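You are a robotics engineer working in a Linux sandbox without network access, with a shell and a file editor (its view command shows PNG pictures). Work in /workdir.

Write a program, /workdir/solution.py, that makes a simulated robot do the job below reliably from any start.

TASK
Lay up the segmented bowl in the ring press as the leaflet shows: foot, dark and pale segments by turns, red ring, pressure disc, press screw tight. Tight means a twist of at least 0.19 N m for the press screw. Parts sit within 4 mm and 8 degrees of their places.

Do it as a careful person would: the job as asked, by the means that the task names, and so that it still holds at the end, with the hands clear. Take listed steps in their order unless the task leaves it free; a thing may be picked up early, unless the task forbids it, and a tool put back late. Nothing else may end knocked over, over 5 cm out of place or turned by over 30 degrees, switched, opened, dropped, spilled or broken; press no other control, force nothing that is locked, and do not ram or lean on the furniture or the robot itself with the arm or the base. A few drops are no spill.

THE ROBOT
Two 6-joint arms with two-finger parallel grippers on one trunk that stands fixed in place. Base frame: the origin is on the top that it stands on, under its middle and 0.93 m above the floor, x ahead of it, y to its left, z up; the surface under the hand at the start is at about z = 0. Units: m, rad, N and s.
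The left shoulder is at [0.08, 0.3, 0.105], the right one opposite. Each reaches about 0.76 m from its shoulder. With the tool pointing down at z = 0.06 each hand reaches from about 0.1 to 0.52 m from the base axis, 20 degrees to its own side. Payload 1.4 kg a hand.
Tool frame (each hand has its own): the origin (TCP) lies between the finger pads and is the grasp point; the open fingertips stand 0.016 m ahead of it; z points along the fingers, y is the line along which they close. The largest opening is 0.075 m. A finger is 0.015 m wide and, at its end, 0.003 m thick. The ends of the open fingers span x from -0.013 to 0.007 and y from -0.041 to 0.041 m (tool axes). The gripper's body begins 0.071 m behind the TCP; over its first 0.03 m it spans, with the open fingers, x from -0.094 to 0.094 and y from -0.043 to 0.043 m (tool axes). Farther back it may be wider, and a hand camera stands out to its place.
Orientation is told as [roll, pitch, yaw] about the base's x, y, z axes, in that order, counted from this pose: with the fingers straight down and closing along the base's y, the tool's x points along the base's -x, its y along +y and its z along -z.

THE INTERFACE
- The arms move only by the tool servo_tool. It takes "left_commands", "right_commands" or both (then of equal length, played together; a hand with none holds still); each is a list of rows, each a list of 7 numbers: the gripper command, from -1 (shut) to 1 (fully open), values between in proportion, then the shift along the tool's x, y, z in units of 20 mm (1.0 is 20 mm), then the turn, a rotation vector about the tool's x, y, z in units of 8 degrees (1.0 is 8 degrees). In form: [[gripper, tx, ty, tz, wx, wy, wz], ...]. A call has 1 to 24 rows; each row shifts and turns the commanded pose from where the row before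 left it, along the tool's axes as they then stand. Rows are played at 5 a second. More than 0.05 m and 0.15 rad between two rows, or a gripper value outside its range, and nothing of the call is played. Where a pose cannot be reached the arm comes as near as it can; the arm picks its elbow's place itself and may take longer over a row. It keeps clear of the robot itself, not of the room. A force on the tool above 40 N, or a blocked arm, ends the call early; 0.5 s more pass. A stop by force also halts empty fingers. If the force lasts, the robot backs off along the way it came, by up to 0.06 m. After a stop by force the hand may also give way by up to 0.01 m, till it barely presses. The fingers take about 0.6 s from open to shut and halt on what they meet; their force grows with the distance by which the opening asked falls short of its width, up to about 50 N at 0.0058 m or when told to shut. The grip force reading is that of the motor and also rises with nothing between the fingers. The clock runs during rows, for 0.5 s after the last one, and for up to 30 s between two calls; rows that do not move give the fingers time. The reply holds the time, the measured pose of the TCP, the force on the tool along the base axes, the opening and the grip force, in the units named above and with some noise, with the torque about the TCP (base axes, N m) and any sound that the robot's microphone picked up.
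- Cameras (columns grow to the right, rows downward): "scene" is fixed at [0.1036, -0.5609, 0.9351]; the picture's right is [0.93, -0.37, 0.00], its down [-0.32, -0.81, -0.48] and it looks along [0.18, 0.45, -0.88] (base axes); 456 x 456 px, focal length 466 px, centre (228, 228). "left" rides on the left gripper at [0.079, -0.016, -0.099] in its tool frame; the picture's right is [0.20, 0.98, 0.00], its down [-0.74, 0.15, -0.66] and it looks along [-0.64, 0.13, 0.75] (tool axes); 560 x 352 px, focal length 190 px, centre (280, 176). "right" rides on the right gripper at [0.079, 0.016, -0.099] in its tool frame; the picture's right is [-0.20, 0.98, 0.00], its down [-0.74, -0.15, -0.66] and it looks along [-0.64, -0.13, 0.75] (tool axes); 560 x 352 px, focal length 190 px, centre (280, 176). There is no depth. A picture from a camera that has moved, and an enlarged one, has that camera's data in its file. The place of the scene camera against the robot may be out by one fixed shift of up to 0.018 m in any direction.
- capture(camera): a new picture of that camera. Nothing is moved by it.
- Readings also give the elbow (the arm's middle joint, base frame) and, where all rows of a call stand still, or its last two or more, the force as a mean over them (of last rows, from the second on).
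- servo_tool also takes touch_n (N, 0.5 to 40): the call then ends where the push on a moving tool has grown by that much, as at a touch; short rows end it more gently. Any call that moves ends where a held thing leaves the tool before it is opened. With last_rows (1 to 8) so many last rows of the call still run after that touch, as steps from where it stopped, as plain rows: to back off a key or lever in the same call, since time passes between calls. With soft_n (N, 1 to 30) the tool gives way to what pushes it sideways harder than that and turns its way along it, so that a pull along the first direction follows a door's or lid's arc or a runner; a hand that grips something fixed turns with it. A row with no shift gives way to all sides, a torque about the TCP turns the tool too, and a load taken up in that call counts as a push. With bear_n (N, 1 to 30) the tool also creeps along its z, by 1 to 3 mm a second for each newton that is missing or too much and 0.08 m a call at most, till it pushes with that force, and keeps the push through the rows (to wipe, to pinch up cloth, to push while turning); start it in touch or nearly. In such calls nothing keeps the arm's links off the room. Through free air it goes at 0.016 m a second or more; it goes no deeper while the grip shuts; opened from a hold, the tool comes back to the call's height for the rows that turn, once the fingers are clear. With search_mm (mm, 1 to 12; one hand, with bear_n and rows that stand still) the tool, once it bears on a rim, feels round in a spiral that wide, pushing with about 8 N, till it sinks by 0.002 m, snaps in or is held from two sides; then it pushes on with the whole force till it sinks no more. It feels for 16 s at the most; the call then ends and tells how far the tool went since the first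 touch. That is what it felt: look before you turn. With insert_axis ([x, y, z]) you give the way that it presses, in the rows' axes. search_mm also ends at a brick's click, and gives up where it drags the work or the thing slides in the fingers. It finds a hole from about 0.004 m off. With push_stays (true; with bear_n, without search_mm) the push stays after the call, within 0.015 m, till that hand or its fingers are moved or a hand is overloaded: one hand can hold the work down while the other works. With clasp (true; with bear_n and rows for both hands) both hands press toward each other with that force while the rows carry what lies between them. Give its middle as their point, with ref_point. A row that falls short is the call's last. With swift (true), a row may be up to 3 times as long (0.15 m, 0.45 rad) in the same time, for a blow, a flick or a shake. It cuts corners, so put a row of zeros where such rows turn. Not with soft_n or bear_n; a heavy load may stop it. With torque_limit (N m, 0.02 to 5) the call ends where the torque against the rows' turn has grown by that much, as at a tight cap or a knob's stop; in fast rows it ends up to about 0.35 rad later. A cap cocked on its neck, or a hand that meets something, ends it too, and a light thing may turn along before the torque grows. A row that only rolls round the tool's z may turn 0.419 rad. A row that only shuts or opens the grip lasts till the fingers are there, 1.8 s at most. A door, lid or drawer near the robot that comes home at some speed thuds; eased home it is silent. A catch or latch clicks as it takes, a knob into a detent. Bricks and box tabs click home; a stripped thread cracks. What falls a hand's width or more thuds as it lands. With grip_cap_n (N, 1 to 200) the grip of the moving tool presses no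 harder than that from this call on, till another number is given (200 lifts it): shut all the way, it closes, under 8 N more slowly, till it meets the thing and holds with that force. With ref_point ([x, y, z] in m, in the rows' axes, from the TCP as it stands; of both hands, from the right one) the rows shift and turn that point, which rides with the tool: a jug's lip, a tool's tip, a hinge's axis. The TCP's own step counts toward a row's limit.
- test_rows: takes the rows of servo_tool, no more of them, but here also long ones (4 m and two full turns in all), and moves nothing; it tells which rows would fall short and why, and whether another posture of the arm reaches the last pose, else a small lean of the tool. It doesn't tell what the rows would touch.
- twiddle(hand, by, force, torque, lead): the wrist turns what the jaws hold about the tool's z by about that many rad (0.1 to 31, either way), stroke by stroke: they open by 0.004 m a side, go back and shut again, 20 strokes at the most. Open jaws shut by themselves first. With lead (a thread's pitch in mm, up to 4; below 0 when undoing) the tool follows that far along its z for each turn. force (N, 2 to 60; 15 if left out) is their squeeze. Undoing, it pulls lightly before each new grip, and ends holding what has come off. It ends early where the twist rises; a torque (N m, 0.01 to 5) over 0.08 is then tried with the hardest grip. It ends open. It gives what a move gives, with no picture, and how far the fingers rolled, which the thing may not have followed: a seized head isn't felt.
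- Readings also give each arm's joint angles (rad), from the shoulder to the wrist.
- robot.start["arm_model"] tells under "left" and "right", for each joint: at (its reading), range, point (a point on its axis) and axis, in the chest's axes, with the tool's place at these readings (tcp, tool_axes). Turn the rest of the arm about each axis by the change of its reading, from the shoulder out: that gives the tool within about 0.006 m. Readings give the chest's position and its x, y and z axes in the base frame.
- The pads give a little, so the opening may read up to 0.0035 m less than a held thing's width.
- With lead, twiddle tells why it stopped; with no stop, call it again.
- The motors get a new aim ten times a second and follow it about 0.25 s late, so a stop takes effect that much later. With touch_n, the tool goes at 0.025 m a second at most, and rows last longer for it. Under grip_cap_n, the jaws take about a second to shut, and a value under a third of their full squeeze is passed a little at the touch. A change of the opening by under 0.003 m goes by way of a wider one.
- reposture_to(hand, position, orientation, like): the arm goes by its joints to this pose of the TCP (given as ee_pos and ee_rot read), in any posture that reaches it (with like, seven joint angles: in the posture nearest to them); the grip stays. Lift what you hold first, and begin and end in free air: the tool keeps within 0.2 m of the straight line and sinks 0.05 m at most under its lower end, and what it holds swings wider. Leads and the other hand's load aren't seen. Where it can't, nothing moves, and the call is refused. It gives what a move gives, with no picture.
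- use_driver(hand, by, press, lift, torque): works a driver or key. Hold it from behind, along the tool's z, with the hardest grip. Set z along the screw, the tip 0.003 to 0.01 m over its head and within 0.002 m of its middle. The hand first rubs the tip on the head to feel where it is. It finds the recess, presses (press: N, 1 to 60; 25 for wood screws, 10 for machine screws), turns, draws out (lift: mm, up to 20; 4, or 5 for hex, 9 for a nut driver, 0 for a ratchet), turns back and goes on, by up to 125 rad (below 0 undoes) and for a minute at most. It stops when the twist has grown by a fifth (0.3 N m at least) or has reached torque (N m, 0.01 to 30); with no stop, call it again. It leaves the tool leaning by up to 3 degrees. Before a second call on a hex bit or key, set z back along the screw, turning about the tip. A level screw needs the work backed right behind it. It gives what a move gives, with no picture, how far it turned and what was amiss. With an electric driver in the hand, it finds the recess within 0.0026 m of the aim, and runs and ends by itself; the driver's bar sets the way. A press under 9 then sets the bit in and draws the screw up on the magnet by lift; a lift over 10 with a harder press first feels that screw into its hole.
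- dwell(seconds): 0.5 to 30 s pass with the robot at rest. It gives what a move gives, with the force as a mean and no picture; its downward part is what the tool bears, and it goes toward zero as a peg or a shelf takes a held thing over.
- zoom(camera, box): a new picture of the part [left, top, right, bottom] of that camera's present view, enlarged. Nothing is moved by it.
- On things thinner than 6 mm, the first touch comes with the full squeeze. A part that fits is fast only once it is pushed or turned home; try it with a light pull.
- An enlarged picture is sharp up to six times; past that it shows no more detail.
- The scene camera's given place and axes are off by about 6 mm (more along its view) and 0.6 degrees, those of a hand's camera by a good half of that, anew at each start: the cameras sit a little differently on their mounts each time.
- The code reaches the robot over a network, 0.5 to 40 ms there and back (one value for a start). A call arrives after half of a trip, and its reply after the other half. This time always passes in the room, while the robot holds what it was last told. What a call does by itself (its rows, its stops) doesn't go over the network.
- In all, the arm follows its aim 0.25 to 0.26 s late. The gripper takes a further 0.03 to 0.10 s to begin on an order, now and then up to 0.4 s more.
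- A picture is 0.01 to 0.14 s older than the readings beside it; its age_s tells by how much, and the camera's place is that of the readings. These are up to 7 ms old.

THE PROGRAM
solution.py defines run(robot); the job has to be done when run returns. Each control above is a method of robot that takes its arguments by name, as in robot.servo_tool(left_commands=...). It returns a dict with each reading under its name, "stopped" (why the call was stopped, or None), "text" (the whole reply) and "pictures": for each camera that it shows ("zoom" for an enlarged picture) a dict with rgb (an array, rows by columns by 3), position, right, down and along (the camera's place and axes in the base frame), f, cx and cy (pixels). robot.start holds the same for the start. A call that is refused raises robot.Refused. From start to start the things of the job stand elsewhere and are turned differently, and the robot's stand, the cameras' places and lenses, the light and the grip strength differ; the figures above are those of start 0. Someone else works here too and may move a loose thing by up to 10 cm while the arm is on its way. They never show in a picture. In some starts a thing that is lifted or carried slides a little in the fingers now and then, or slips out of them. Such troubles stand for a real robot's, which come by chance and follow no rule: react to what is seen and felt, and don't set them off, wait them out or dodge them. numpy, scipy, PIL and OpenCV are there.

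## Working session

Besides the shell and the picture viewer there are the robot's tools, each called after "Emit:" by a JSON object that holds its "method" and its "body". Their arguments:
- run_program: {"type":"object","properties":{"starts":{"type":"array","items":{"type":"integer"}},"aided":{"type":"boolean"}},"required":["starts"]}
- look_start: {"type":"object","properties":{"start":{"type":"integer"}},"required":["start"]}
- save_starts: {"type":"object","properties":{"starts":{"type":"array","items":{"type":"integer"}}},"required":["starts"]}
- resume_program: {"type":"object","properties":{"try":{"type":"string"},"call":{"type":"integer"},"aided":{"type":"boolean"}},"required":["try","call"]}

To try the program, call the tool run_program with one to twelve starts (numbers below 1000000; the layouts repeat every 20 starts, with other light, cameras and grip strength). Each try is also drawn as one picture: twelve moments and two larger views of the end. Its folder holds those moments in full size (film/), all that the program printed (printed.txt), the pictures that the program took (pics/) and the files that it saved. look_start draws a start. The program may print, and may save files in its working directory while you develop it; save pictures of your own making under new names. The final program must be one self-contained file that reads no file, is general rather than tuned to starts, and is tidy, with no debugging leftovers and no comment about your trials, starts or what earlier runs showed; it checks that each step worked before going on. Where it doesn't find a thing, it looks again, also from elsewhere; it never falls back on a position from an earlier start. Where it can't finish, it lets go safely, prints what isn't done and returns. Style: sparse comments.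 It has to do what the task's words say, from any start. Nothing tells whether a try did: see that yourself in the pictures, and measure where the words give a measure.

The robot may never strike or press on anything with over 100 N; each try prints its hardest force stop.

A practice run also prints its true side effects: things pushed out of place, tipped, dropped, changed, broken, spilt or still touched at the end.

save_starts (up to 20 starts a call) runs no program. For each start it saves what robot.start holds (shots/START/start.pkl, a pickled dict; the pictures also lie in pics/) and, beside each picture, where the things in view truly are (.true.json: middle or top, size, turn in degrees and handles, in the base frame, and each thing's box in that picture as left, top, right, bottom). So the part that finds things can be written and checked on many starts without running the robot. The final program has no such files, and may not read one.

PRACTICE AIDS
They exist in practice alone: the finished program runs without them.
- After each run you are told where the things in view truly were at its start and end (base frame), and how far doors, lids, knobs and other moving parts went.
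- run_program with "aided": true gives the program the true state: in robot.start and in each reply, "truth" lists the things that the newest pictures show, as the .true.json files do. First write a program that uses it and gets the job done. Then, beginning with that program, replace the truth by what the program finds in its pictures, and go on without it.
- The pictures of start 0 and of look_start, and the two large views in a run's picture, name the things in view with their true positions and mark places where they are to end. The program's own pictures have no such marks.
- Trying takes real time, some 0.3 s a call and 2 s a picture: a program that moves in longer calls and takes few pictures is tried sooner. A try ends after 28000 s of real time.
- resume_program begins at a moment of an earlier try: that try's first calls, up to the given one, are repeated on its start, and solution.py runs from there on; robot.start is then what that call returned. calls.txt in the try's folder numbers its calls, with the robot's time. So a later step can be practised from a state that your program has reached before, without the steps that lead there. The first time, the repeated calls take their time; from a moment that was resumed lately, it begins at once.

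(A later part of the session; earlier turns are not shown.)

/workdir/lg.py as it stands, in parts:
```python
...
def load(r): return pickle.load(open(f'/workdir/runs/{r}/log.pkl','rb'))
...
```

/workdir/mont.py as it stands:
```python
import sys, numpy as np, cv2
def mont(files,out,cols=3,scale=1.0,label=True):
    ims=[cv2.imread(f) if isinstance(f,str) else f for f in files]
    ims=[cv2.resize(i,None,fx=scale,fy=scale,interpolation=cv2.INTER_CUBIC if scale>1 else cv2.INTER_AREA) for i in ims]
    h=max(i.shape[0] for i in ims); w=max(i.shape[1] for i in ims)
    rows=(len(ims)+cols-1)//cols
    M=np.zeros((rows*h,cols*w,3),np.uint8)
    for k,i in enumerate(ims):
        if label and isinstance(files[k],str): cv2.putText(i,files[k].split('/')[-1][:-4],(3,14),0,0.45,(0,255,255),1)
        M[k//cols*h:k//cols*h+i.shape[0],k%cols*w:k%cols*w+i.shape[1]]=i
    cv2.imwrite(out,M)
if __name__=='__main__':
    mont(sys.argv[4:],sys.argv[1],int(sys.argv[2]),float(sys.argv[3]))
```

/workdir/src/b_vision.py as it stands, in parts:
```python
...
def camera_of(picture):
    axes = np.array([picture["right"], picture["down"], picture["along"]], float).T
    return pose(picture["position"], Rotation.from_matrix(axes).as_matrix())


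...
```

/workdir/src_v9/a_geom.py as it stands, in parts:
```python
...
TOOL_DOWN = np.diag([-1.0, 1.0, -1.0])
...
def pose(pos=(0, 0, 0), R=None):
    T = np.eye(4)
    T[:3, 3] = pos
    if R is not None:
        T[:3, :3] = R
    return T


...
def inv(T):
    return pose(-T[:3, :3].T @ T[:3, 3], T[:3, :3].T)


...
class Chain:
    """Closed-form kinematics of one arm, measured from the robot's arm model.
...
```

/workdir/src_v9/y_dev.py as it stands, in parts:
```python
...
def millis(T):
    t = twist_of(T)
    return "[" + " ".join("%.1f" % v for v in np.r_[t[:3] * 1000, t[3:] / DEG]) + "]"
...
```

```bash
cd /workdir && sed -n 400,740p src/g_job.py; cat src/z_main.py
```

```text
                self.lower_segment(arm, goal, attempt)
            self.look_at_hold(arm, True)
            miss = twist_of(inv(goal) @ part.T)
            note("seat", millis(inv(goal) @ part.T), arm.force)  # dev
            if miss[2] < 0.0025 and norm(miss[:2]) < (0.0012 if kind is DISC else 0.0022) + 0.0002 * attempt:
                break
            self.carry(arm, shift(z=0.0095 - miss[2]) @ part.T, 0.004)
        else:
            raise Trouble("the part does not go into its place")
        part.goal, place.part = place, part
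        self.release(arm, arm.width + 0.007)
        self.inspect(arm)

    def measure(self, view, place):
        """How far the part in a place is off (shift and turn), or None if the picture does not show that."""
        part, others = place.part, self.scene.items(but=[place.part])
        goal = min(self.goals(place), key=lambda T: norm(rotvec(inv(T) @ part.T)))
        level = pose((*part.T[:2, 3], goal[2, 3]), rot(UP * yaw_of(part.T)))
        fit = Fit(view, part.kind.shape, level, spread((1.5, 1.5, 0.3), (0.4, 0.4, 2)), others, reaches=(7, 4, 3))
        if fit.count > 24 and fit.score < 0.7:
            free = Fit(view, part.kind.shape, part.T, spread(2, 3), others, reaches=(9, 4, 3))
            if free.score > max(fit.score + 0.15, 0.55) and free.T[2, 3] > goal[2, 3]:
                fit = free
        if fit.count <= 24 or fit.cover <= 0.6:
            return None
        part.take(fit, view)
        miss = twist_of(inv(goal) @ part.T)
        if part.kind is DISC:
            miss[5] = 0
        note("   laid", view.number, place.name, fit.score, fit.count, miss[:3] * 1000, miss[3:] / DEG)  # dev
        return miss

    def inspect(self, arm):
        """Measures the parts that have been laid. Returns how far they are off, by place."""
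        view = arm.look(apply(self.scene.press, PRESS.corners))
        misses = {}
        if self.scene.sight_press(arm, view):
            filled = [place for place in self.places if place.part and place.kind is not SCREW]
            misses = {place: self.measure(view, place) for place in filled if place.layer >= filled[-1].layer - 1}
        record(view, self.scene)  # dev
        return {place: miss for place, miss in misses.items() if miss is not None}

    def audit(self):
        """Looks the top layer over from several sides. Parts that are not in their places count as loose again."""
        filled = [place for place in self.places if place.part]
        misses = {place: [] for place in filled if place.layer == filled[-1].layer < 4}

        def share(place):
            """The part's error as a share of what is allowed."""
            miss = np.mean(misses[place], axis=0) if misses[place] else np.ones(6)
            return max(norm(miss[:3]) / 0.004, norm(miss[3:]) / (8 * DEG))

        points = np.array([place.part.T[:3, 3] for place in misses])
        for arm in self.explore(points, np.ones(len(points)), 5) if misses else ():
            for place, miss in self.inspect(arm).items():
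                misses.get(place, []).append(miss)
            self.scene.observe(arm.look())
            if all(share(place) < min(0.75, 0.45 + 0.1 * len(misses[place])) for place in misses):
                return
        for place in misses:
            if share(place) > 0.75 + 0.07 * place.redone:
                note("LOOSENED", place.name, share(place))  # dev
                place.doubted, place.part = place.part, None
                place.doubted.goal, place.doubted.score = None, 0.0
                place.redone += 1

    # ------------------------------------------------------------ the press screw

    @property
    def hub(self):
        return self.places[-2].part.T[:3, 3]

    def hub_mouth(self):
        return self.hub + UP * HUB / 2

    def bush_mouth(self):
        return apply(self.scene.press, UP * (BUSH + 0.003))

    def feel_down(self, arm, mouth, enough):
        """Lowers the held screw's tip into the hole at `mouth()`, trying nearer and farther if it lands on the rim."""
        def over(height):
            return pose(mouth() + along * offset + UP * (height + SCREW_TIP), upright)

        upright = rot(UP * yaw_of(arm.held.T))
        along = unit(np.r_[(mouth() - (arm.tool @ arm.mount)[:3, 3])[:2], 0])
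        for offset in (-0.0003, -0.0022, 0.0016, -0.004, 0.0034):
            self.carry(arm, over(0.006), 0.006)
            for _ in range(2):
                self.steer(arm, over(0.004), (0.0007, 0.0007, 0.002), 1)
            self.carry(arm, over(-0.007), 0.003, learn=0)
            self.look_at_hold(arm, True)
            note("tip", millis(inv(pose(mouth(), upright)) @ arm.held.T @ shift(z=-SCREW_TIP)))  # dev
            if arm.held.T[2, 3] < over(-enough)[2, 3]:
                return
            self.carry(arm, shift(z=0.005) @ arm.held.T, 0.003)
        raise Trouble("the screw does not go in")

    def insert(self, arm, place):
        """Leads the screw through the hub until its tip stands on the thread of the bush."""
        self.over_place(arm, place, (0, 0, SHAFT + 0.005))
        self.feel_down(arm, self.hub_mouth, 0.004)
        self.feel_down(arm, self.bush_mouth, 0)
        arm.held.goal, place.part = place, arm.held

    def insert_anew(self, arm):
        """Measures where the screw has dragged the disc, and sets its tip on the bush once more."""
        screw = arm.held
        self.release(arm, 0.065)
        for other in self.explore(self.hub[None], np.ones(1), 3):
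            self.inspect(other)
            screw.T = pose((*self.hub[:2], screw.T[2, 3]), screw.T[:3, :3])
        self.take_knob(arm)
        self.feel_down(arm, self.bush_mouth, 0)

    def swivel(self, arm, angle, sink=0.0, step=7 * DEG, **options):
        """Turns the hand about the screw's axis."""
        axis, count = pose(self.hub), math.ceil(abs(angle) / step + 1e-6)
        start = inv(axis) @ shift(z=-sink) @ arm.tool
        path = [arm.inverse(axis @ turn(z=angle * (i + 1) / count) @ start) for i in range(count)]
        if not arm.chain.reaches(path):
            raise Trouble("out of reach")
        return arm.follow(path, 0, **options)

    def knob_grips(self, arm):
        """Tool poses on the knob that the arm can take, by the angle from its own heading."""
        out = self.hub - arm.chain.base
        knob = pose((*self.hub[:2], self.places[-1].part.T[2, 3]), rot(UP * math.atan2(out[1], out[0])))
        return lambda angle: knob @ knob_grip(angle, 40 * DEG), yaw_of(knob)

    def look_at_screw(self, arm):
        disc, screw = (place.part for place in self.places[-2:])
        view = arm.look(np.vstack([apply(screw.T, SCREW.body.corners), apply(self.scene.press, HUB_ZONE)]))
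        sighted = self.scene.sight_disc(arm, view)
        in_hub = pose((*disc.T[:2, 3], screw.T[2, 3]), rot(UP * yaw_of(screw.T)))
        fit = Fit(view, SCREW.shape, in_hub, spread((1, 1, 1.5), (0.5, 0.5, 5)), self.scene.items(in_hub, [screw]))
        note("knob", view.number, fit.score, fit.cover, millis(inv(self.scene.press) @ fit.T))  # dev
        record(view, self.scene)  # dev
        if not sighted or fit.cover < 0.45:
            raise Trouble("the knob cannot be made out")
        screw.T = fit.T

    def take_knob(self, arm):
        """Grips the knob anew, as far round to the left as the arm can. Returns how far it can then turn it."""
        screw = self.places[-1].part
        if arm.held:
            arm.let_go(0.062)
        tool_at, heading = self.knob_grips(arm)
        angles = [angle for angle in np.arange(-58, 69, 3) * DEG if arm.margin(tool_at(angle)) > 3 * DEG]
        if len(angles) < 24:
            raise Trouble("out of reach")
        start = angles[-1] - (angles[-1] + heading - yaw_of(screw.T)) % (60 * DEG)
        if apart(arm.tool, screw.T) < 0.015:
            now = math.atan2(-arm.tool[0, 1], arm.tool[1, 1])
            self.swivel(arm, wrap(heading + start - now), step=20 * DEG, swift=True)
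        else:
            arm.opening = 0.062
            self.travel_over(arm, tool_at(start), 0.03)
            self.look_at_screw(arm)
            arm.line(tool_at(start), 0.008)
        self.look_at_screw(arm)
        arm.settle(self.knob_grips(arm)[0](start), (0.002, 0.0012, 0.0015), 3)
        arm.grip(0)
        if not 0.036 < arm.gap < 0.052:
            arm.grip(0.062)
            raise Trouble("the grip is not as wide as the knob")
        arm.held, arm.hold, arm.width = screw, inv(arm.tool) @ screw.T, 0.04
        return min(start - angles[0], 123 * DEG)

    def draw_up(self, arm):
        """Turns the seated screw on in small steps until the twist is there."""
        room, twists = self.take_knob(arm), []
        while len(twists) * 4 * DEG < min(room, 40 * DEG):
            self.swivel(arm, -4 * DEG, step=2 * DEG)
            twists.append(arm.torque[2])
            if len(twists) >= 3 and np.mean(twists[-2:]) > TIGHT:
                break
        note("twists", twists)  # dev
        return len(twists) >= 3 and np.mean(twists[-2:]) > TIGHT

    def wind_down(self, arm):
        """Winds the screw down stroke by stroke, watching it sink, and draws it up. Returns whether the thread took."""
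        place, heights = self.places[-1], []
        if arm.held:
            self.swivel(arm, -30 * DEG, 0.002, torque_limit=0.3)
        for _ in range(60):
            room = self.take_knob(arm)
            heights.append((place.part.T - self.scene.press @ place.T)[2, 3])
            if len(heights) >= 7 and heights[-1] > 0.006 and heights[-7] - heights[-1] < 0.0008:
                return False
            stopped = self.swivel(arm, -room, 0.003, torque_limit=0.3)
            note("stroke", room / DEG, heights[-1] * 1000, arm.torque, arm.gap)  # dev
            if stopped and self.draw_up(arm):
                return True
        raise Trouble("the screw does not come tight")

    def tighten(self):
        place = self.places[-1]
        screw = place.part
        arm = min(self.arms, key=lambda arm: (not arm.held, norm(arm.chain.base - self.hub)))
        for attempt in range(3):
            if attempt:
                note("ANEW", self.robot.count)  # dev
                self.insert_anew(arm)
            if self.wind_down(arm):
                self.tight = (screw.T - self.scene.press @ place.T)[2, 3] < 0.0035
                self.release(arm, 0.065)
                if not self.tight:
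                    raise Trouble("the screw binds before it bears on the disc")
                return
        screw.goal = place.part = None
        raise Trouble("the thread does not take")

    # ------------------------------------------------------------ the whole job

    def in_press(self, part):
        return part.goal is None and part.T[2, 3] > PRESS_TOP and norm((part.T - self.scene.press)[:2, 3]) < 0.1

    def free_hands(self):
        """Gets the hands empty and clear after something went wrong. Returns where a part was lost, if one was."""
        lost = None
        for arm in self.arms:
            part = arm.held
            if part and part.goal:
                self.release(arm, arm.width + 0.02)
            elif part and arm.has_lost_hold:
                self.scene.parts.remove(part)
                arm.held, lost = None, part
                arm.grip(arm.width + 0.006)
            if arm.held or arm.tool[2, 3] < 0.06 or apart(arm.tool, self.scene.press) < 0.12:
                in_hub = arm.held and part.kind is SCREW and self.in_press(part)
                self.rise(arm, max(0.01, PRESS_TOP + HUB_TOP + 0.115 - part.T[2, 3]) if in_hub else 0.04)
            if arm.held:
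                spots = self.planner.spots(part, arm.tool[:3, 3])
                T = self.planner.any_stop(arm, part, arm.way, inv(arm.hold), spots)
                self.set_down(arm, arm.origin if T is None else T)
        return lost

    def recover(self):
        at_press = any(apart(arm.tool, self.scene.press) < 0.2 for arm in self.arms)
        lost = self.free_hands()
        if lost:
            note("LOST", lost.kind.name, millis(lost.T))  # dev
            self.survey(lambda: lost.kind not in self.missing(), lost.T[:3, 3])
        if lost or at_press:
            self.audit()

    def next_move(self, place):
        """What to do toward filling a place: clear the press, fetch a part, or make room to get at one."""
        loose = [part for part in self.scene.parts if part.goal is None and part.kind is not BLOCK]
        strays = [part for part in loose if self.in_press(part)]
        wanted = [part for part in strays or loose if part.kind is place.kind]
        move = self.planner.plan(wanted, self.goals(place), place.tried) if wanted else None
        if move is None and strays:
            move = self.planner.aside(self.planner.picks(strays, spare=True))
        if move is None and not strays and any(part.failures > 1 for part in wanted):
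            near = [part for part in loose
                    if part not in wanted and any(apart(part.T, other.T) < 0.09 for other in wanted)]
            move = self.planner.aside(self.planner.picks(near, spare=True))
        return move, strays or wanted

    def advance(self, place):
        """Makes one move toward filling a place."""
        move, parts = self.next_move(place)
        if not parts:
            note("SEARCH", place.name)  # dev
            found = self.survey(lambda: any(part.goal is None for part in self.scene.of_kind(place.kind)))
            if not found and place.doubted:
                # It is nowhere else, so it still lies in its place.
                place.part, place.doubted.goal = place.doubted, place
                self.scene.parts.append(place.part)
            elif not found:
                self.tries[place] += 6
                raise Trouble("no such part is to be found")
        elif move is None:
            note("NO MOVE", place.name, [millis(part.T) for part in parts])  # dev
            for part in parts:
                part.failures += 1
            self.look_again(parts)
        else:
            note("MOVE", self.robot.t, self.robot.count, place.name, move.arm.side, millis(move.part.T), (move.part.kind.grips + move.part.kind.spares).index(move.grip), move.cost, move.stop is not None and millis(move.stop))  # dev
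            self.pick(move)
            place.doubted = None
            place.tried[move.arm, move.grip] += move.stop is None
            if move.stop is not None:
                self.set_down(move.arm, move.stop)
            elif place.kind is SCREW:
                self.insert(move.arm, place)
            else:
                self.lay(move.arm, place)
                if all(other.part for other in self.places if other.layer == place.layer):
                    self.audit()

    def prepare(self):
        for arm in self.arms:
            arm.opening = OPEN
            arm.swing([arm.q - (0, 16 * DEG, 0, 0, 0, 0)])
        self.find_press()
        for arm in self.arms:
            self.calibrate(arm)
        self.settle_frame()
        self.survey(lambda: not self.missing())
        note("press", millis(self.scene.press), "missing", [kind.name for kind in self.missing()], len(self.scene.parts))  # dev

    def work(self):
        """Fills the places in their order and tightens the screw, with a limited number of tries for each."""
        troubled = False
        while not self.tight:
            place = next((place for place in self.places if place.part is None), None)
            self.tries[place] += 1
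            if self.tries[place] > (40 if place else 10):
                return
            if not troubled and not any(arm.held for arm in self.arms): checkpoint(self)  # dev
            try:
                if troubled:
                    self.recover()
                    troubled = False
                elif place:
                    self.advance(place)
                else:
                    self.tighten()
            except (Trouble, self.robot.Refused) as trouble:
                print(f"{place.name if place else 'tightening'}: {trouble}")
                note("TROUBLE", self.robot.count, trouble)  # dev
                troubled = True

    def finish(self):
        """Leaves the hands empty and clear, and tells what is not done."""
        for _ in range(3):
            with contextlib.suppress(Trouble, self.robot.Refused):
                self.free_hands()
                for arm in self.arms:
                    self.park(arm)
                break
        undone = [place.name for place in self.places if place.part is None] + ["tightening"] * (not self.tight)
        print("Not done: " + ", ".join(undone) if undone else "The bowl is laid up and the press screw is tight.")
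def run(robot):
    robot = start_notes(robot)  # dev
    if RESUME or MODE: return dev_run(robot)  # dev
    job = Job(robot)
    try:
        job.prepare()
        job.work()
    except Exception as error:
        print(f"Stopped: {error!r}")
        import traceback; note(traceback.format_exc())  # dev
    job.finish()
```

```bash
cd /workdir && ls runs | tail -30; ls runs/038_start221 runs/038_start221/film; ls runs/038_start221/pics | wc -l; cat runs/038_start221/printed.txt; head -c 1500 runs/038_start221/calls.txt; wc -l runs/038_start221/calls.txt
```

```text
025_start73
025_start74
025_start76
025_start79
035_start1171
035_start1176
035_start1179
035_start62
035_start71
035_start81
035_start83
035_start84
035_start86
035_start88
035_start92
035_start94
036_start1176
037_start86
038_start200
038_start205
038_start207
038_start209
038_start210
038_start213
038_start215
038_start216
038_start217
038_start218
038_start221
038_start223
runs/038_start221:
calls.txt
film
film.png
pics
printed.txt
solution.py

runs/038_start221/film:
00_0s.png
01_38s.png
02_95s.png
03_136s.png
04_220s.png
05_307s.png
06_469s.png
07_647s.png
08_807s.png
09_952s.png
10_1177s.png
11_1368s.png
736
foot: the hand met something
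maple segment at 315 degrees: the hand met something
maple segment at 45 degrees: the part is not where it was
red segment at 157.5 degrees: the hand met something
press screw: the part is not where it was
press screw: the part is not where it was
Not done: press screw, tightening
1 1.7 s servo_tool
2 3.3 s servo_tool
3 5.1 s servo_tool
4 7.2 s servo_tool
5 7.3 s capture
6 10.2 s servo_tool
7 12.8 s servo_tool
8 12.8 s capture
9 12.8 s zoom
10 16.3 s servo_tool
11 16.3 s capture
12 16.4 s zoom
13 18.6 s servo_tool
14 18.6 s capture
15 18.7 s zoom
16 23.1 s servo_tool
17 23.2 s capture
18 23.2 s zoom
19 25.6 s servo_tool
20 25.6 s capture
21 25.7 s zoom
22 27.7 s servo_tool
23 31.3 s servo_tool
24 31.3 s capture
25 31.4 s zoom
26 34.5 s servo_tool
27 34.6 s capture
28 34.6 s zoom
29 37.9 s servo_tool
30 37.9 s capture
31 38.0 s zoom
32 42.1 s servo_tool
33 42.2 s capture
34 42.2 s zoom
35 44.5 s servo_tool
36 44.6 s capture
37 52.6 s servo_tool
38 54.0 s servo_tool
39 54.0 s capture
40 61.5 s servo_tool
41 61.5 s capture
42 65.2 s servo_tool
43 65.3 s capture
44 70.2 s servo_tool
45 71.8 s servo_tool
46 74.3 s servo_tool
47 74.4 s capture
48 76.5 s servo_tool
49 76.5 s zoom
50 77.8 s servo_tool
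51 77.9 s zoom
52 79.3 s servo_tool
53 80.7 s servo_tool
54 80.7 s zoom
55 83.7 s servo_tool
56 83.7 s zoom
57 85.3 s servo_tool
58 85.3 s zoom
59 86.3 s servo_tool
60 86.4 s zoom
61 87.2 s servo_tool
62 88.3 s servo_tool
63 89.7 s servo_tool
64 91.6 s servo_tool
65 91.6 s zoom
66 92.5 s servo_tool
67 93.4 s servo_tool
68 95.2 s servo_tool
69 95.2 s zoom
70 97.1 s servo_tool
71 97.1 s zoom
72 97.2 s capture
73 99.8 s test_rows
74 99.8 s test_rows
75 103.0 s servo_tool
76 103.0 s capture
77 105.7 s servo_tool
78 105.7 s zoom
79 107.1 s servo_tool
80 107.1 s zoom
81107 runs/038_start221/calls.txt
```

```bash
cd /workdir && cat src/y_dev.py; cat build.py; cat rv.py; cat sm.sh; cat lg.sh
```

```text
import os, pickle, time
_NOTES = None
_RECORDS = []
def millis(T):
    t = twist_of(T)
    return "[" + " ".join("%.1f" % v for v in np.r_[t[:3] * 1000, t[3:] / DEG]) + "]"
def _fmt(a):
    if isinstance(a, (float, np.floating)): return "%.3g" % a
    if isinstance(a, (tuple, list, np.ndarray)): return "(" + " ".join(_fmt(x) for x in a) + ")"
    return str(a)
def note(*a):
    if _NOTES is not None:
        _NOTES.write(" ".join(_fmt(x) for x in a) + "\n"); _NOTES.flush()
def record(view, scene):
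    r = dict(gap=round(abs(view.hand[0][0].hulls[0][0][1]) * 2000), n=getattr(view, "number", 0), camera=view.camera, cast=view.cast, exposure=view.exposure, press=scene.press, hand=view.hand and view.hand[0][1],
             parts=[(p.kind.name, p.T, p.seen is view, p.score) for p in scene.parts])
    if _NOTES is not None and _NOTES is not sys.stdout:
        with open("records.pkl", "ab") as f: pickle.dump(r, f)
import sys
class Counting:
    def __init__(self, robot):
        self._r, self.count, self.start, self.Refused, self.t = robot, 0, robot.start, robot.Refused, 0
    def __getattr__(self, name):
        f = getattr(self._r, name)
        def call(**k):
            r = f(**k); self.count += 1; self.t = r.get("t", self.t)
            with open("replies.pkl", "ab") as fh:
                pickle.dump((self.count, name, k, {a: b for a, b in r.items() if a != "pictures"}), fh)
            return r
        return call
RESUME = None
SPOIL = []
def start_notes(robot):
    global _NOTES
    _NOTES = open("notes.txt", "w")
    return Counting(robot)
class _Pick(pickle.Pickler):
    def persistent_id(self, o):
        if isinstance(o, Kind): return ("kind", o.name)
        if isinstance(o, Grip): return ("grip", next((k.name, (k.grips + k.spares).index(o)) for k in KINDS if o in k.grips + k.spares))
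        if isinstance(o, Counting): return ("robot", 0)
        if isinstance(o, View): return ("view", 0)
        if isinstance(o, type) and o.__name__ in ("Job", "Arm", "Scene", "Planner", "Place", "Part", "Chain"): return ("class", o.__name__)
def checkpoint(job, n=None):
    if _NOTES is None or _NOTES is sys.stdout: return
    note("CHECKPOINT", sum(p.part is not None for p in job.places), "call", job.robot.count, "t", job.robot.t, "cpu", time.process_time())
    with open("check%04d.pkl" % job.robot.count, "wb") as f:
        _Pick(f).dump((job, job.robot.start))
def load_check(path, robot):
    class U(pickle.Unpickler):
        def persistent_load(self, i):
            if i[0] == "kind": return next(k for k in KINDS if k.name == i[1])
            if i[0] == "grip": return next(k.grips + k.spares for k in KINDS if k.name == i[1][0])[i[1][1]]
            if i[0] == "class": return globals()[i[1]]
            return robot if i[0] == "robot" else None
    job, start = U(open(path, "rb")).load()
    robot.start = start
    for a in job.arms:
        if not hasattr(a, "offset"): a.offset, a.offset_sums = np.zeros(6), np.c_[0.05 * np.eye(6), np.zeros(6)]
    for a in job.arms:
        if not hasattr(a, "low"): a.low, a.high = a.chain.low.copy(), a.chain.high.copy(); a.narrow_range()
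    for p in job.places:
        if not hasattr(p, "tried"): p.tried = collections.Counter()
    return job
def restore(robot):
    return load_check(RESUME, robot) if RESUME else None
class Stop(Exception): pass
MODE = None
def dev_run(robot):
    if RESUME:
        job = restore(robot); job.work(); job.finish(); return
    job = Job(robot); job.prepare(); checkpoint(job)
    for p in job.scene.parts: note("PART", p.kind.name, millis(p.T), p.score)
    dry_plan(job)
def dry_plan(job):
    for place in job.places:
        for _ in range(4):
            t = time.process_time(); move, parts = job.next_move(place)
            if move is None:
                note("NO MOVE", place.name, [millis(p.T) for p in parts]); break
            part = move.part
            note("PLAN", place.name, move.arm.side, millis(part.T), (part.kind.grips + part.kind.spares).index(move.grip), move.cost, move.stop is not None and millis(move.stop), time.process_time() - t)
            if move.stop is None:
                part.T, part.goal, place.part = job.goals(place)[0], place, part; break
            part.T = move.stop
            if move.grip.rests:
                y = move.stop[:3, 1]; part.T = pose((*move.stop[:2, 3], 0.0245), rot(UP * math.atan2(-y[0], y[1])))
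import glob,sys,re
final='final' in sys.argv
parts=[]
for f in sorted(glob.glob('/workdir/src/[a-z]_*.py')):
    if final and '_dev' in f: continue
    s=open(f).read()
    if final: s=''.join(l for l in s.splitlines(True) if not l.rstrip().endswith('# dev'))
    parts.append(s.strip('\n')+'\n')
s='\n\n'.join(parts)
for a in sys.argv[1:]:
    if a.endswith('.pkl'): s=s.replace('RESUME = None','RESUME = %r'%('/workdir/runs/'+a))
if 'plan' in sys.argv: s=s.replace('MODE = None','MODE = 1')
compile(s,'solution.py','exec'); open('/workdir/solution.py','w').write(s); print(len(s.splitlines()),'lines')
"""rv.py run n1 n2 ... : draw the recorded model on pictures"""
from dv import *
import sys,os
from PIL import Image
def stream(path):
    out=[]
    with open(path,'rb') as f:
        while True:
            try: out.append(pickle.load(f))
            except Exception: return out
def rundir(r):
    g=sorted(glob.glob('/workdir/runs/*%s'%r)); return g[-1]
_P={}
def picture(run,n):
    if run not in _P:
        ns=[c+1 for c,name,_,_ in stream(run+'/replies.pkl') if name in('capture','zoom')]
        fs=sorted((f for f in glob.glob(run+'/pics/*.png')),key=lambda f:int(os.path.basename(f).split('_')[0]))
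        _P[run]=dict(zip(ns,fs[len(fs)-len(ns):]))
    f=_P[run][n]; j=json.load(open(f[:-3]+'json'))
    return dict(rgb=np.array(Image.open(f).convert('RGB')),**{k:j[k] for k in j if k!='rgb'})
KN={k.name:k for k in KINDS}
def getview(run,n,R=None):
    R=R or stream(run+'/records.pkl'); rs=[r for r in R if r['n']==n]
    p=picture(run,n)
    if not rs: return View(p,camera_of(p),np.zeros(2,np.float32)),None
    r=rs[-1]; v=View(p,r['camera'],r['cast'],r.get('exposure',1.0)); v.number=n
    v.hand=[(hand_shape(r.get('gap',33)),r['hand'])]
    return v,r
def overlay(run,n,R=None,k=2):
    v,r=getview(run,n,R); im=draw(v,[],k,text=str(n))
    if r is None: return im
    items=[(KN[a].shape,T) for a,T,_,_ in r['parts']]+([(PRESS,r['press'])] if r['press'] is not None else [])
    for it,seen in zip(items,[p[2] for p in r['parts']]+[None]):
        draw(v,[it],k,[o for o in items if o is not it],im,(0,255,0) if seen else (0,255,255) if seen is None else (255,255,0))
    return im
if __name__=='__main__':
    run=rundir(sys.argv[1]); R=stream(run+'/records.pkl'); ns=[min((r["n"] for r in R),key=lambda n:abs(n-int(a))) for a in sys.argv[2:]]
    show([overlay(run,n,R) for n in ns],2 if len(ns)<=4 else 3,0.55 if len(ns)<=4 else 0.42)
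#!/bin/bash
grep -E "${3:-TROUBLE|SLID|LOST|LOOSENED|SEARCH|NO MOVE|TIGHT|DISC MOVED|PRESS MOVED|stopped|missing|blocked|^gap|Traceback|Error|twists|^tip}" runs/$1/notes.txt | sed -E 's/ segment at//; s/ degrees//' | cut -c1-${2:-130}
#!/bin/bash
# lg.sh RUN 'start regex' nlines [extra exclude]
grep -vE "laid|CHECK|^press off|^route|^SLID|   tries${4:+|$4}" runs/$1/notes.txt | sed -E 's/ segment at//; s/ degrees//' | sed -n "/$2/,\$p" | head -${3:-30} | cut -c1-135
```

```bash
cd /workdir && cat > t70.py <<'E'
import glob, json, os, sys, numpy as np
from PIL import Image, ImageDraw
run='runs/038_start221'
calls=[l.split() for l in open(run+'/calls.txt')]
pc=[(int(c[0]),float(c[1]),c[3]) for c in calls if c[3] in('capture','zoom')]
fs=sorted(glob.glob(run+'/pics/*.png'),key=lambda f:int(os.path.basename(f).split('_')[0]))
print(len(pc),len(fs),fs[:5])
fs=fs[len(fs)-len(pc):]
for (n,t,k),f in zip(pc,fs):
    if 120<t<320:
        j=json.load(open(f[:-3]+'json'))
        print(n,t,k,os.path.basename(f),np.round(j['position'],3),np.round(j['along'],2))
E
python t70.py; python - <<'E'
from PIL import Image
ims=[Image.open('/workdir/runs/038_start221/film/'+n) for n in ('00_0s.png','03_136s.png','04_220s.png','05_307s.png')]
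print(ims[0].size)
w,h=ims[0].size
o=Image.new('RGB',(2*w,2*h))
for i,m in enumerate(ims): o.paste(m,((i%2)*w,(i//2)*h))
o.save('/workdir/v/a.png')
E
```

```text
365 368 ['runs/038_start221/pics/000_scene.png', 'runs/038_start221/pics/000_left.png', 'runs/038_start221/pics/000_right.png', 'runs/038_start221/pics/006_right.png', 'runs/038_start221/pics/010_left.png']
98 123.1 zoom 116_zoom.png [0.301 0.088 0.193] [ 0.13 -0.75 -0.65]
100 126.5 capture 118_left.png [0.232 0.264 0.162] [ 0.8   0.25 -0.55]
102 128.4 zoom 121_zoom.png [0.229 0.264 0.136] [ 0.81  0.25 -0.54]
105 130.7 zoom 124_zoom.png [0.234 0.265 0.12 ] [ 0.78  0.25 -0.58]
108 133.0 zoom 127_zoom.png [0.234 0.264 0.15 ] [ 0.78  0.25 -0.57]
110 135.8 zoom 130_zoom.png [0.24  0.019 0.199] [ 0.66 -0.49 -0.57]
112 137.0 zoom 132_zoom.png [0.24  0.017 0.179] [ 0.67 -0.49 -0.56]
114 138.4 zoom 134_zoom.png [0.238 0.018 0.159] [ 0.67 -0.49 -0.55]
117 140.4 zoom 137_zoom.png [0.244 0.02  0.163] [ 0.65 -0.49 -0.58]
120 142.6 zoom 140_zoom.png [0.247 0.022 0.154] [ 0.65 -0.49 -0.58]
124 146.1 zoom 145_zoom.png [0.247 0.023 0.182] [ 0.65 -0.49 -0.58]
128 148.6 capture 149_left.png [0.186 0.3   0.15 ] [ 0.12 -0.83 -0.54]
130 151.4 zoom 152_zoom.png [0.163 0.316 0.126] [ 0.12 -0.83 -0.54]
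132 152.9 zoom 154_zoom.png [0.164 0.316 0.105] [ 0.1  -0.83 -0.54]
137 157.4 zoom 159_zoom.png [0.175 0.31  0.135] [ 0.11 -0.84 -0.54]
139 160.1 zoom 162_zoom.png [ 0.255 -0.077  0.198] [ 0.82  0.14 -0.56]
141 161.1 zoom 164_zoom.png [ 0.253 -0.079  0.177] [ 0.84  0.14 -0.53]
144 163.7 zoom 167_zoom.png [ 0.252 -0.075  0.158] [ 0.84  0.12 -0.53]
147 165.4 zoom 170_zoom.png [ 0.254 -0.068  0.157] [ 0.84  0.11 -0.53]
150 168.0 zoom 173_zoom.png [ 0.255 -0.07   0.156] [ 0.83  0.12 -0.55]
153 169.9 zoom 177_zoom.png [ 0.256 -0.076  0.163] [ 0.82  0.12 -0.55]
156 171.9 zoom 180_zoom.png [ 0.254 -0.069  0.162] [ 0.82  0.11 -0.56]
159 174.1 zoom 183_zoom.png [ 0.255 -0.067  0.155] [ 0.82  0.1  -0.56]
163 177.9 zoom 187_zoom.png [ 0.254 -0.066  0.183] [ 0.82  0.1  -0.56]
167 185.8 capture 192_right.png [0.327 0.029 0.153] [ 0.11  0.88 -0.46]
171 199.7 zoom 197_zoom.png [ 0.161 -0.056  0.262] [ 0.45  0.64 -0.63]
172 199.9 capture 198_right.png [ 0.161 -0.056  0.262] [ 0.45  0.64 -0.63]
189 208.2 capture 216_left.png [0.251 0.327 0.179] [ 0.12 -0.73 -0.68]
191 216.3 zoom 218_zoom.png [0.253 0.33  0.147] [ 0.11 -0.76 -0.64]
193 217.7 zoom 220_zoom.png [0.254 0.329 0.127] [ 0.1  -0.76 -0.64]
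197 221.4 zoom 225_zoom.png [0.259 0.327 0.16 ] [ 0.06 -0.77 -0.64]
199 223.3 zoom 227_zoom.png [0.191 0.18  0.168] [ 0.44 -0.62 -0.65]
200 223.4 capture 228_left.png [0.191 0.18  0.168] [ 0.44 -0.62 -0.65]
206 233.4 capture 235_left.png [0.187 0.182 0.163] [ 0.44 -0.61 -0.65]
209 240.5 capture 238_right.png [ 0.287 -0.001  0.168] [-0.31  0.75 -0.58]
211 242.5 zoom 240_zoom.png [0.291 0.    0.139] [-0.33  0.76 -0.56]
214 244.6 zoom 243_zoom.png [ 0.29  -0.002  0.12 ] [-0.31  0.76 -0.57]
218 248.7 zoom 248_zoom.png [ 0.289 -0.     0.147] [-0.31  0.77 -0.55]
220 251.7 zoom 250_zoom.png [ 0.313 -0.117  0.187] [ 0.66  0.5  -0.56]
222 252.8 zoom 252_zoom.png [ 0.314 -0.118  0.173] [ 0.66  0.52 -0.54]
226 255.6 zoom 256_zoom.png [ 0.315 -0.118  0.152] [ 0.66  0.52 -0.54]
228 256.6 zoom 258_zoom.png [ 0.311 -0.115  0.152] [ 0.66  0.53 -0.54]
231 259.2 zoom 261_zoom.png [ 0.313 -0.111  0.146] [ 0.65  0.51 -0.56]
235 262.7 zoom 266_zoom.png [ 0.315 -0.111  0.179] [ 0.65  0.51 -0.56]
238 267.4 capture 269_left.png [0.224 0.221 0.162] [ 0.81  0.2  -0.55]
240 269.2 zoom 271_zoom.png [0.224 0.214 0.136] [ 0.81  0.2  -0.55]
242 270.6 zoom 273_zoom.png [0.223 0.216 0.117] [ 0.81  0.2  -0.55]
245 273.4 zoom 276_zoom.png [0.223 0.217 0.146] [ 0.81  0.2  -0.55]
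247 276.1 zoom 279_zoom.png [0.395 0.1   0.195] [ 0.13 -0.83 -0.55]
249 277.5 zoom 281_zoom.png [0.396 0.102 0.175] [ 0.12 -0.84 -0.52]
252 279.9 zoom 284_zoom.png [0.398 0.103 0.153] [ 0.11 -0.85 -0.52]
255 281.6 zoom 287_zoom.png [0.39  0.104 0.154] [ 0.13 -0.85 -0.51]
262 286.7 zoom 294_zoom.png [0.389 0.102 0.147] [ 0.14 -0.85 -0.51]
265 288.5 zoom 297_zoom.png [0.398 0.104 0.152] [ 0.11 -0.85 -0.51]
269 291.2 zoom 302_zoom.png [0.389 0.103 0.153] [ 0.13 -0.85 -0.52]
272 293.5 zoom 305_zoom.png [0.389 0.102 0.144] [ 0.13 -0.85 -0.51]
276 297.0 zoom 309_zoom.png [0.387 0.104 0.175] [ 0.13 -0.85 -0.51]
278 300.9 capture 311_left.png [0.336 0.374 0.204] [ 0.5   0.03 -0.86]
280 304.3 capture 313_left.png [0.321 0.383 0.149] [ 0.84  0.03 -0.54]
282 305.7 zoom 315_zoom.png [0.318 0.386 0.123] [ 0.85  0.01 -0.53]
285 308.0 zoom 319_zoom.png [0.321 0.386 0.108] [ 0.82  0.02 -0.57]
289 311.4 zoom 323_zoom.png [0.321 0.384 0.138] [ 0.83  0.03 -0.56]
291 314.3 zoom 325_zoom.png [0.311 0.091 0.194] [ 0.67 -0.49 -0.55]
293 315.3 zoom 327_zoom.png [0.308 0.092 0.178] [ 0.67 -0.49 -0.55]
295 316.7 zoom 329_zoom.png [0.309 0.094 0.158] [ 0.67 -0.5  -0.55]
(640, 400)
```

View /workdir/v/a.png

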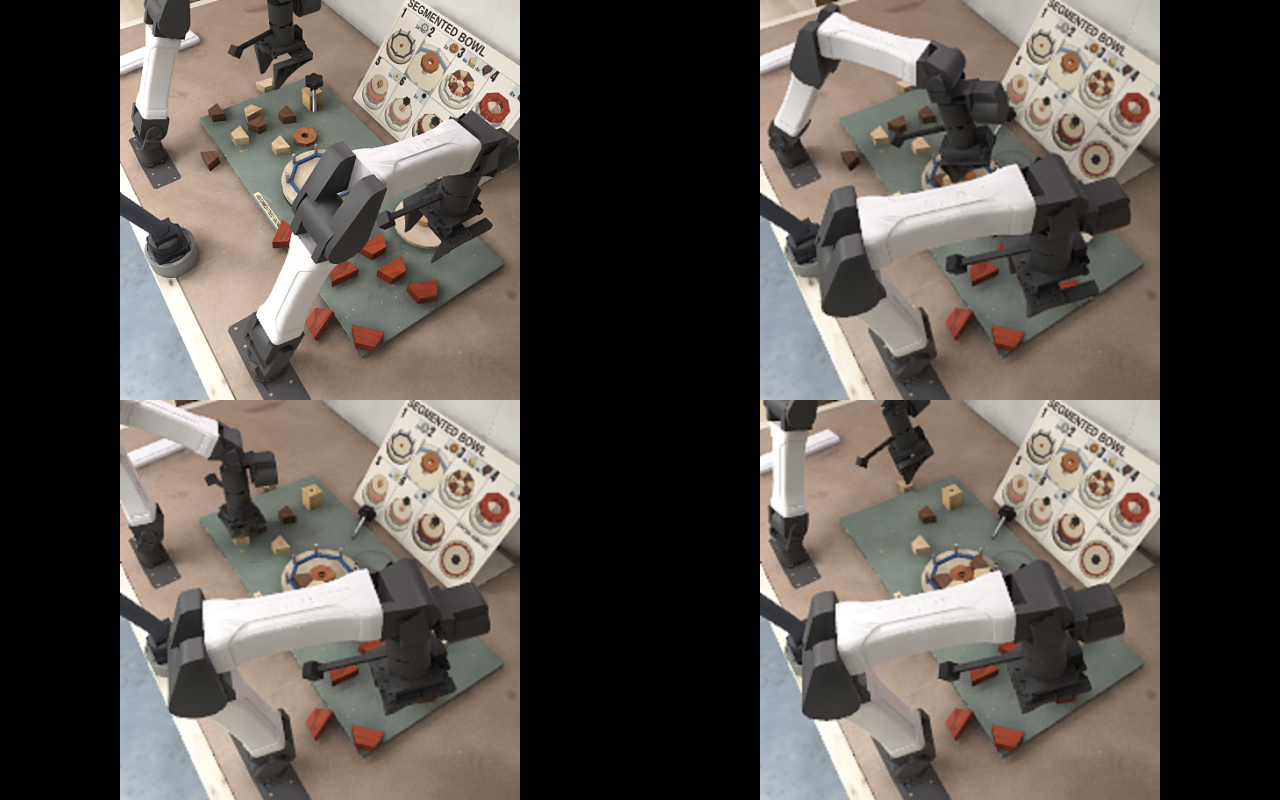

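```bash
cd /workdir && cat > t70.py <<'E'
import glob, json, os, sys, numpy as np
from PIL import Image, ImageDraw
run='runs/038_start221'
calls=[l.split() for l in open(run+'/calls.txt')]
pc=[(int(c[0]),float(c[1]),c[3]) for c in calls if c[3] in('capture','zoom')]
fs=sorted(glob.glob(run+'/pics/*.png'),key=lambda f:int(os.path.basename(f).split('_')[0]))
fs=fs[len(fs)-len(pc):]
P=np.array([0.48,0.17,0.05]); tiles=[]
for (n,t,k),f in zip(pc,fs):
    if t<135:
        j=json.load(open(f[:-3]+'json')); im=Image.open(f).convert('RGB')
        d=P-np.array(j['position']); z=d@j['along']
        if z<0.02: continue
        u,v=j['cx']+j['f']*(d@j['right'])/z, j['cy']+j['f']*(d@j['down'])/z
        if -20<u<im.size[0]+20 and -20<v<im.size[1]+20:
            r=max(60,j['f']*0.13/z)
            c=im.crop((int(u-r),int(v-r),int(u+r),int(v+r))).resize((250,250)); ImageDraw.Draw(c).text((2,2),'%d t%.0f %s'%(n,t,os.path.basename(f)),fill=(255,255,0)); tiles.append(c)
            print(n,t,np.round(j['position'],3))
o=Image.new('RGB',(250*5,250*((len(tiles)+4)//5)))
for i,c in enumerate(tiles): o.paste(c,(i%5*250,i//5*250))
o.save('v/a.png')
E
python t70.py
```

```text
5 7.3 [ 0.214 -0.018  0.276]
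8 12.8 [0.216 0.018 0.275]
17 23.2 [0.212 0.025 0.284]
20 25.6 [0.238 0.232 0.27 ]
21 25.7 [0.238 0.232 0.27 ]
24 31.3 [ 0.403 -0.18   0.281]
25 31.4 [ 0.403 -0.18   0.281]
27 34.6 [ 0.239 -0.234  0.27 ]
28 34.6 [ 0.239 -0.234  0.27 ]
30 37.9 [ 0.262 -0.27   0.279]
31 38.0 [ 0.262 -0.27   0.279]
36 44.6 [ 0.099 -0.054  0.276]
39 54.0 [0.168 0.315 0.269]
43 65.3 [0.313 0.126 0.161]
47 74.4 [0.354 0.068 0.161]
54 80.7 [0.356 0.069 0.149]
71 97.1 [0.274 0.148 0.262]
72 97.2 [0.274 0.148 0.262]
100 126.5 [0.232 0.264 0.162]
```

View /workdir/v/a.png

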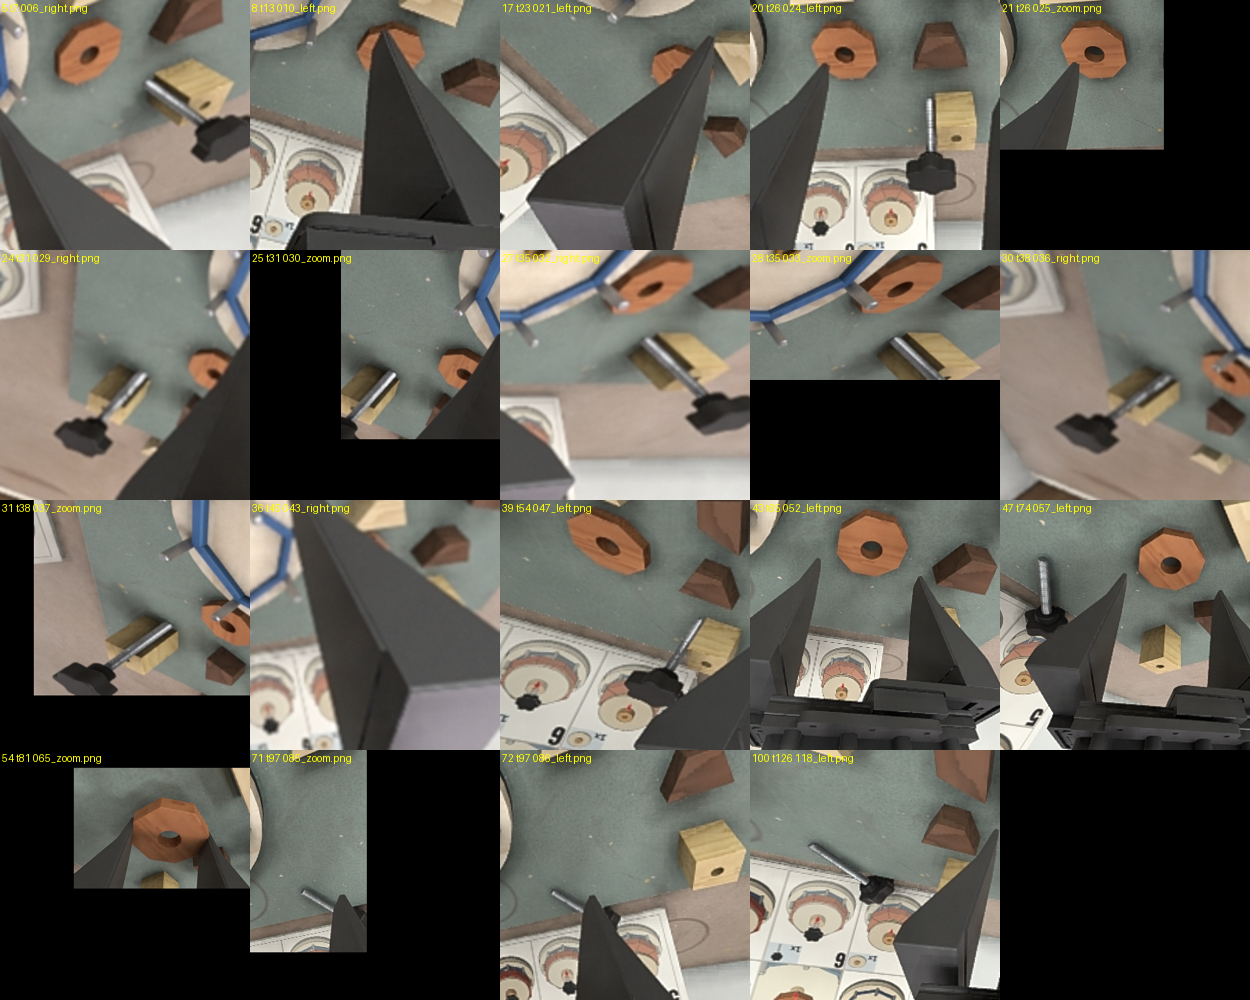

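```bash
cd /workdir && cat dv.py | head -60; ls shots | wc -l; cat runs/038_start221/pics/000_left.json; ls shots/1001 shots/1021; python - <<'E'
import pickle,numpy as np
from dv import *
for s in (1001,1021,1041,1002):
    st=pickle.load(open(f'shots/{s}/start.pkl','rb'))
    for side in('left',):
        ch=Chain(st['arm_model'][side],np.array(st['chest position']))
        R=Rotation.from_euler('xyz',st[side+'_ee_rot']).as_matrix()@TOOL_DOWN
        T=pose(np.array(st[side+'_ee_pos']),R)
        print(s,millis(inv(T)@camera_of(st['pictures'][side])),st['pictures'][side]['f'],st['chest position'],st[side+'_ee_pos'])
E
```

```text
import glob,pickle,time,json
from mont import mont
exec(open('/workdir/src/a_geom.py').read())
for _f in sorted(glob.glob('/workdir/src/[b-y]*.py')): exec(compile(open(_f).read(),_f,'exec'))
np.set_printoptions(precision=1,suppress=True,linewidth=230)
def load(r): return pickle.load(open(f'/workdir/runs/{r}/log.pkl','rb'))
def show(ims,cols=3,scale=1,out='/workdir/v/a.png'): mont([np.ascontiguousarray(i[...,::-1]) for i in ims],out,cols,scale)
def draw(view,items,k=2,others=(),im=None,col=(0,255,0),text=None):
    if im is None: im=cv2.resize(np.clip(view.rgb,0,255).astype(np.uint8),None,fx=k,fy=k,interpolation=cv2.INTER_CUBIC)
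    for sh,T in items:
        e=Edges(view,sh,T,others,3)
        if not e.count: continue
        w,_=e.support(np.zeros(e.count),0.9)
        for p,ww in zip(e.pixels,w):
            cv2.circle(im,tuple(np.round(((p+0.5)*k-0.5)*16).astype(int)),14,col if ww>0.15 else (255,0,255),-1,cv2.LINE_AA,4)
    if text: cv2.putText(im,text,(4,im.shape[0]-8),0,0.5,(255,255,0),1,cv2.LINE_AA)
    return im
def mmdeg(T): t=twist_of(T); return np.r_[t[:3]*1000,t[3:]/DEG]
from scipy.spatial import cKDTree
def bundle(make,p,obs,sig,iters=6,verbose=True):
    """obs: list of dict(view,T,root,T0,others). sig: prior sd per param (m)"""
    keys=[k for k in p if sig.get(k,0.003)>0]; p0=dict(p)
    for it in range(iters):
        sh=make(p); tree=cKDTree(sh.samples[:,:3]+1e-5*sh.samples[:,6:9])
        D=[]
        for k in keys:
            s2=make({**p,k:p[k]+1e-7}); D.append((s2.samples[:,:3]-sh.samples[:,:3])/1e-7)
        D=np.array(D)
        H=np.diag([1/sig.get(k,0.003)**2 for k in keys]); g=H@np.array([p0[k]-p[k] for k in keys]); sc=[]
        for o in obs:
            f=Fit(o['view'],sh,o.get('T0',o['T']),o['root'],o.get('others',()),reaches=(5,3),start=o['T']); o['T']=f.T; o['fit']=f; sc.append(f.score)
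            if f.cover<0.4: continue
            e=Edges(o['view'],sh,f.T,o.get('others',()),5)
            idx=tree.query(e.points)[1]
            Jp=np.einsum('kni,ni->nk',D[:,idx],e.slope[:,:3])
            w,t=e.support(np.zeros(e.count),max(1.0,3-it*0.6)); w=w*2
            A=e.slope.T*w@e.slope+np.linalg.inv(o['root']@o['root'].T); B=e.slope.T*w@Jp
            H+=Jp.T*w@Jp-B.T@np.linalg.solve(A,B); g+=Jp.T*w@t-B.T@np.linalg.solve(A,e.slope.T*w@t+np.linalg.inv(o['root']@o['root'].T)@twist_of(inv(f.T)@o.get('T0',f.T)))
        dp=np.linalg.solve(H,g); p={**p,**{k:p[k]+d for k,d in zip(keys,dp)}}
    sd=np.sqrt(np.diag(np.linalg.inv(H)))
    if verbose: print('score %.3f'%np.mean(sc),' '.join('%s=%.2f(%.2f)'%(k,p[k]*1e3,s*1e3) for k,s in zip(keys,sd)))
    return p
200
{"position": [0.3189, 0.2805, 0.2173], "right": [-0.2026, 0.9793, 0.0], "down": [0.7494, 0.155, 0.6436], "along": [0.6303, 0.1305, -0.7653], "f": 189.9, "cx": 280.0, "cy": 176.0, "age_s": 0.053}shots/1001:
pics
start.pkl

shots/1021:
pics
start.pkl
1001 [79.4 -16.5 -100.0 -34.2 -28.0 74.7] 189.9 [0.0, 0.0001, 0.105] [0.3966, 0.2964, 0.1165]
1021 [79.4 -16.3 -100.0 -34.3 -27.8 74.7] 189.9 [-0.0001, 0.0, 0.1052] [0.3964, 0.2964, 0.1166]
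1041 [79.1 -16.6 -100.2 -34.2 -28.0 74.8] 189.9 [0.0, 0.0002, 0.105] [0.3961, 0.2964, 0.1164]
1002 [78.6 -16.6 -99.8 -34.4 -28.0 74.8] 189.9 [0.0, 0.0002, 0.105] [0.3968, 0.2965, 0.1165]
```

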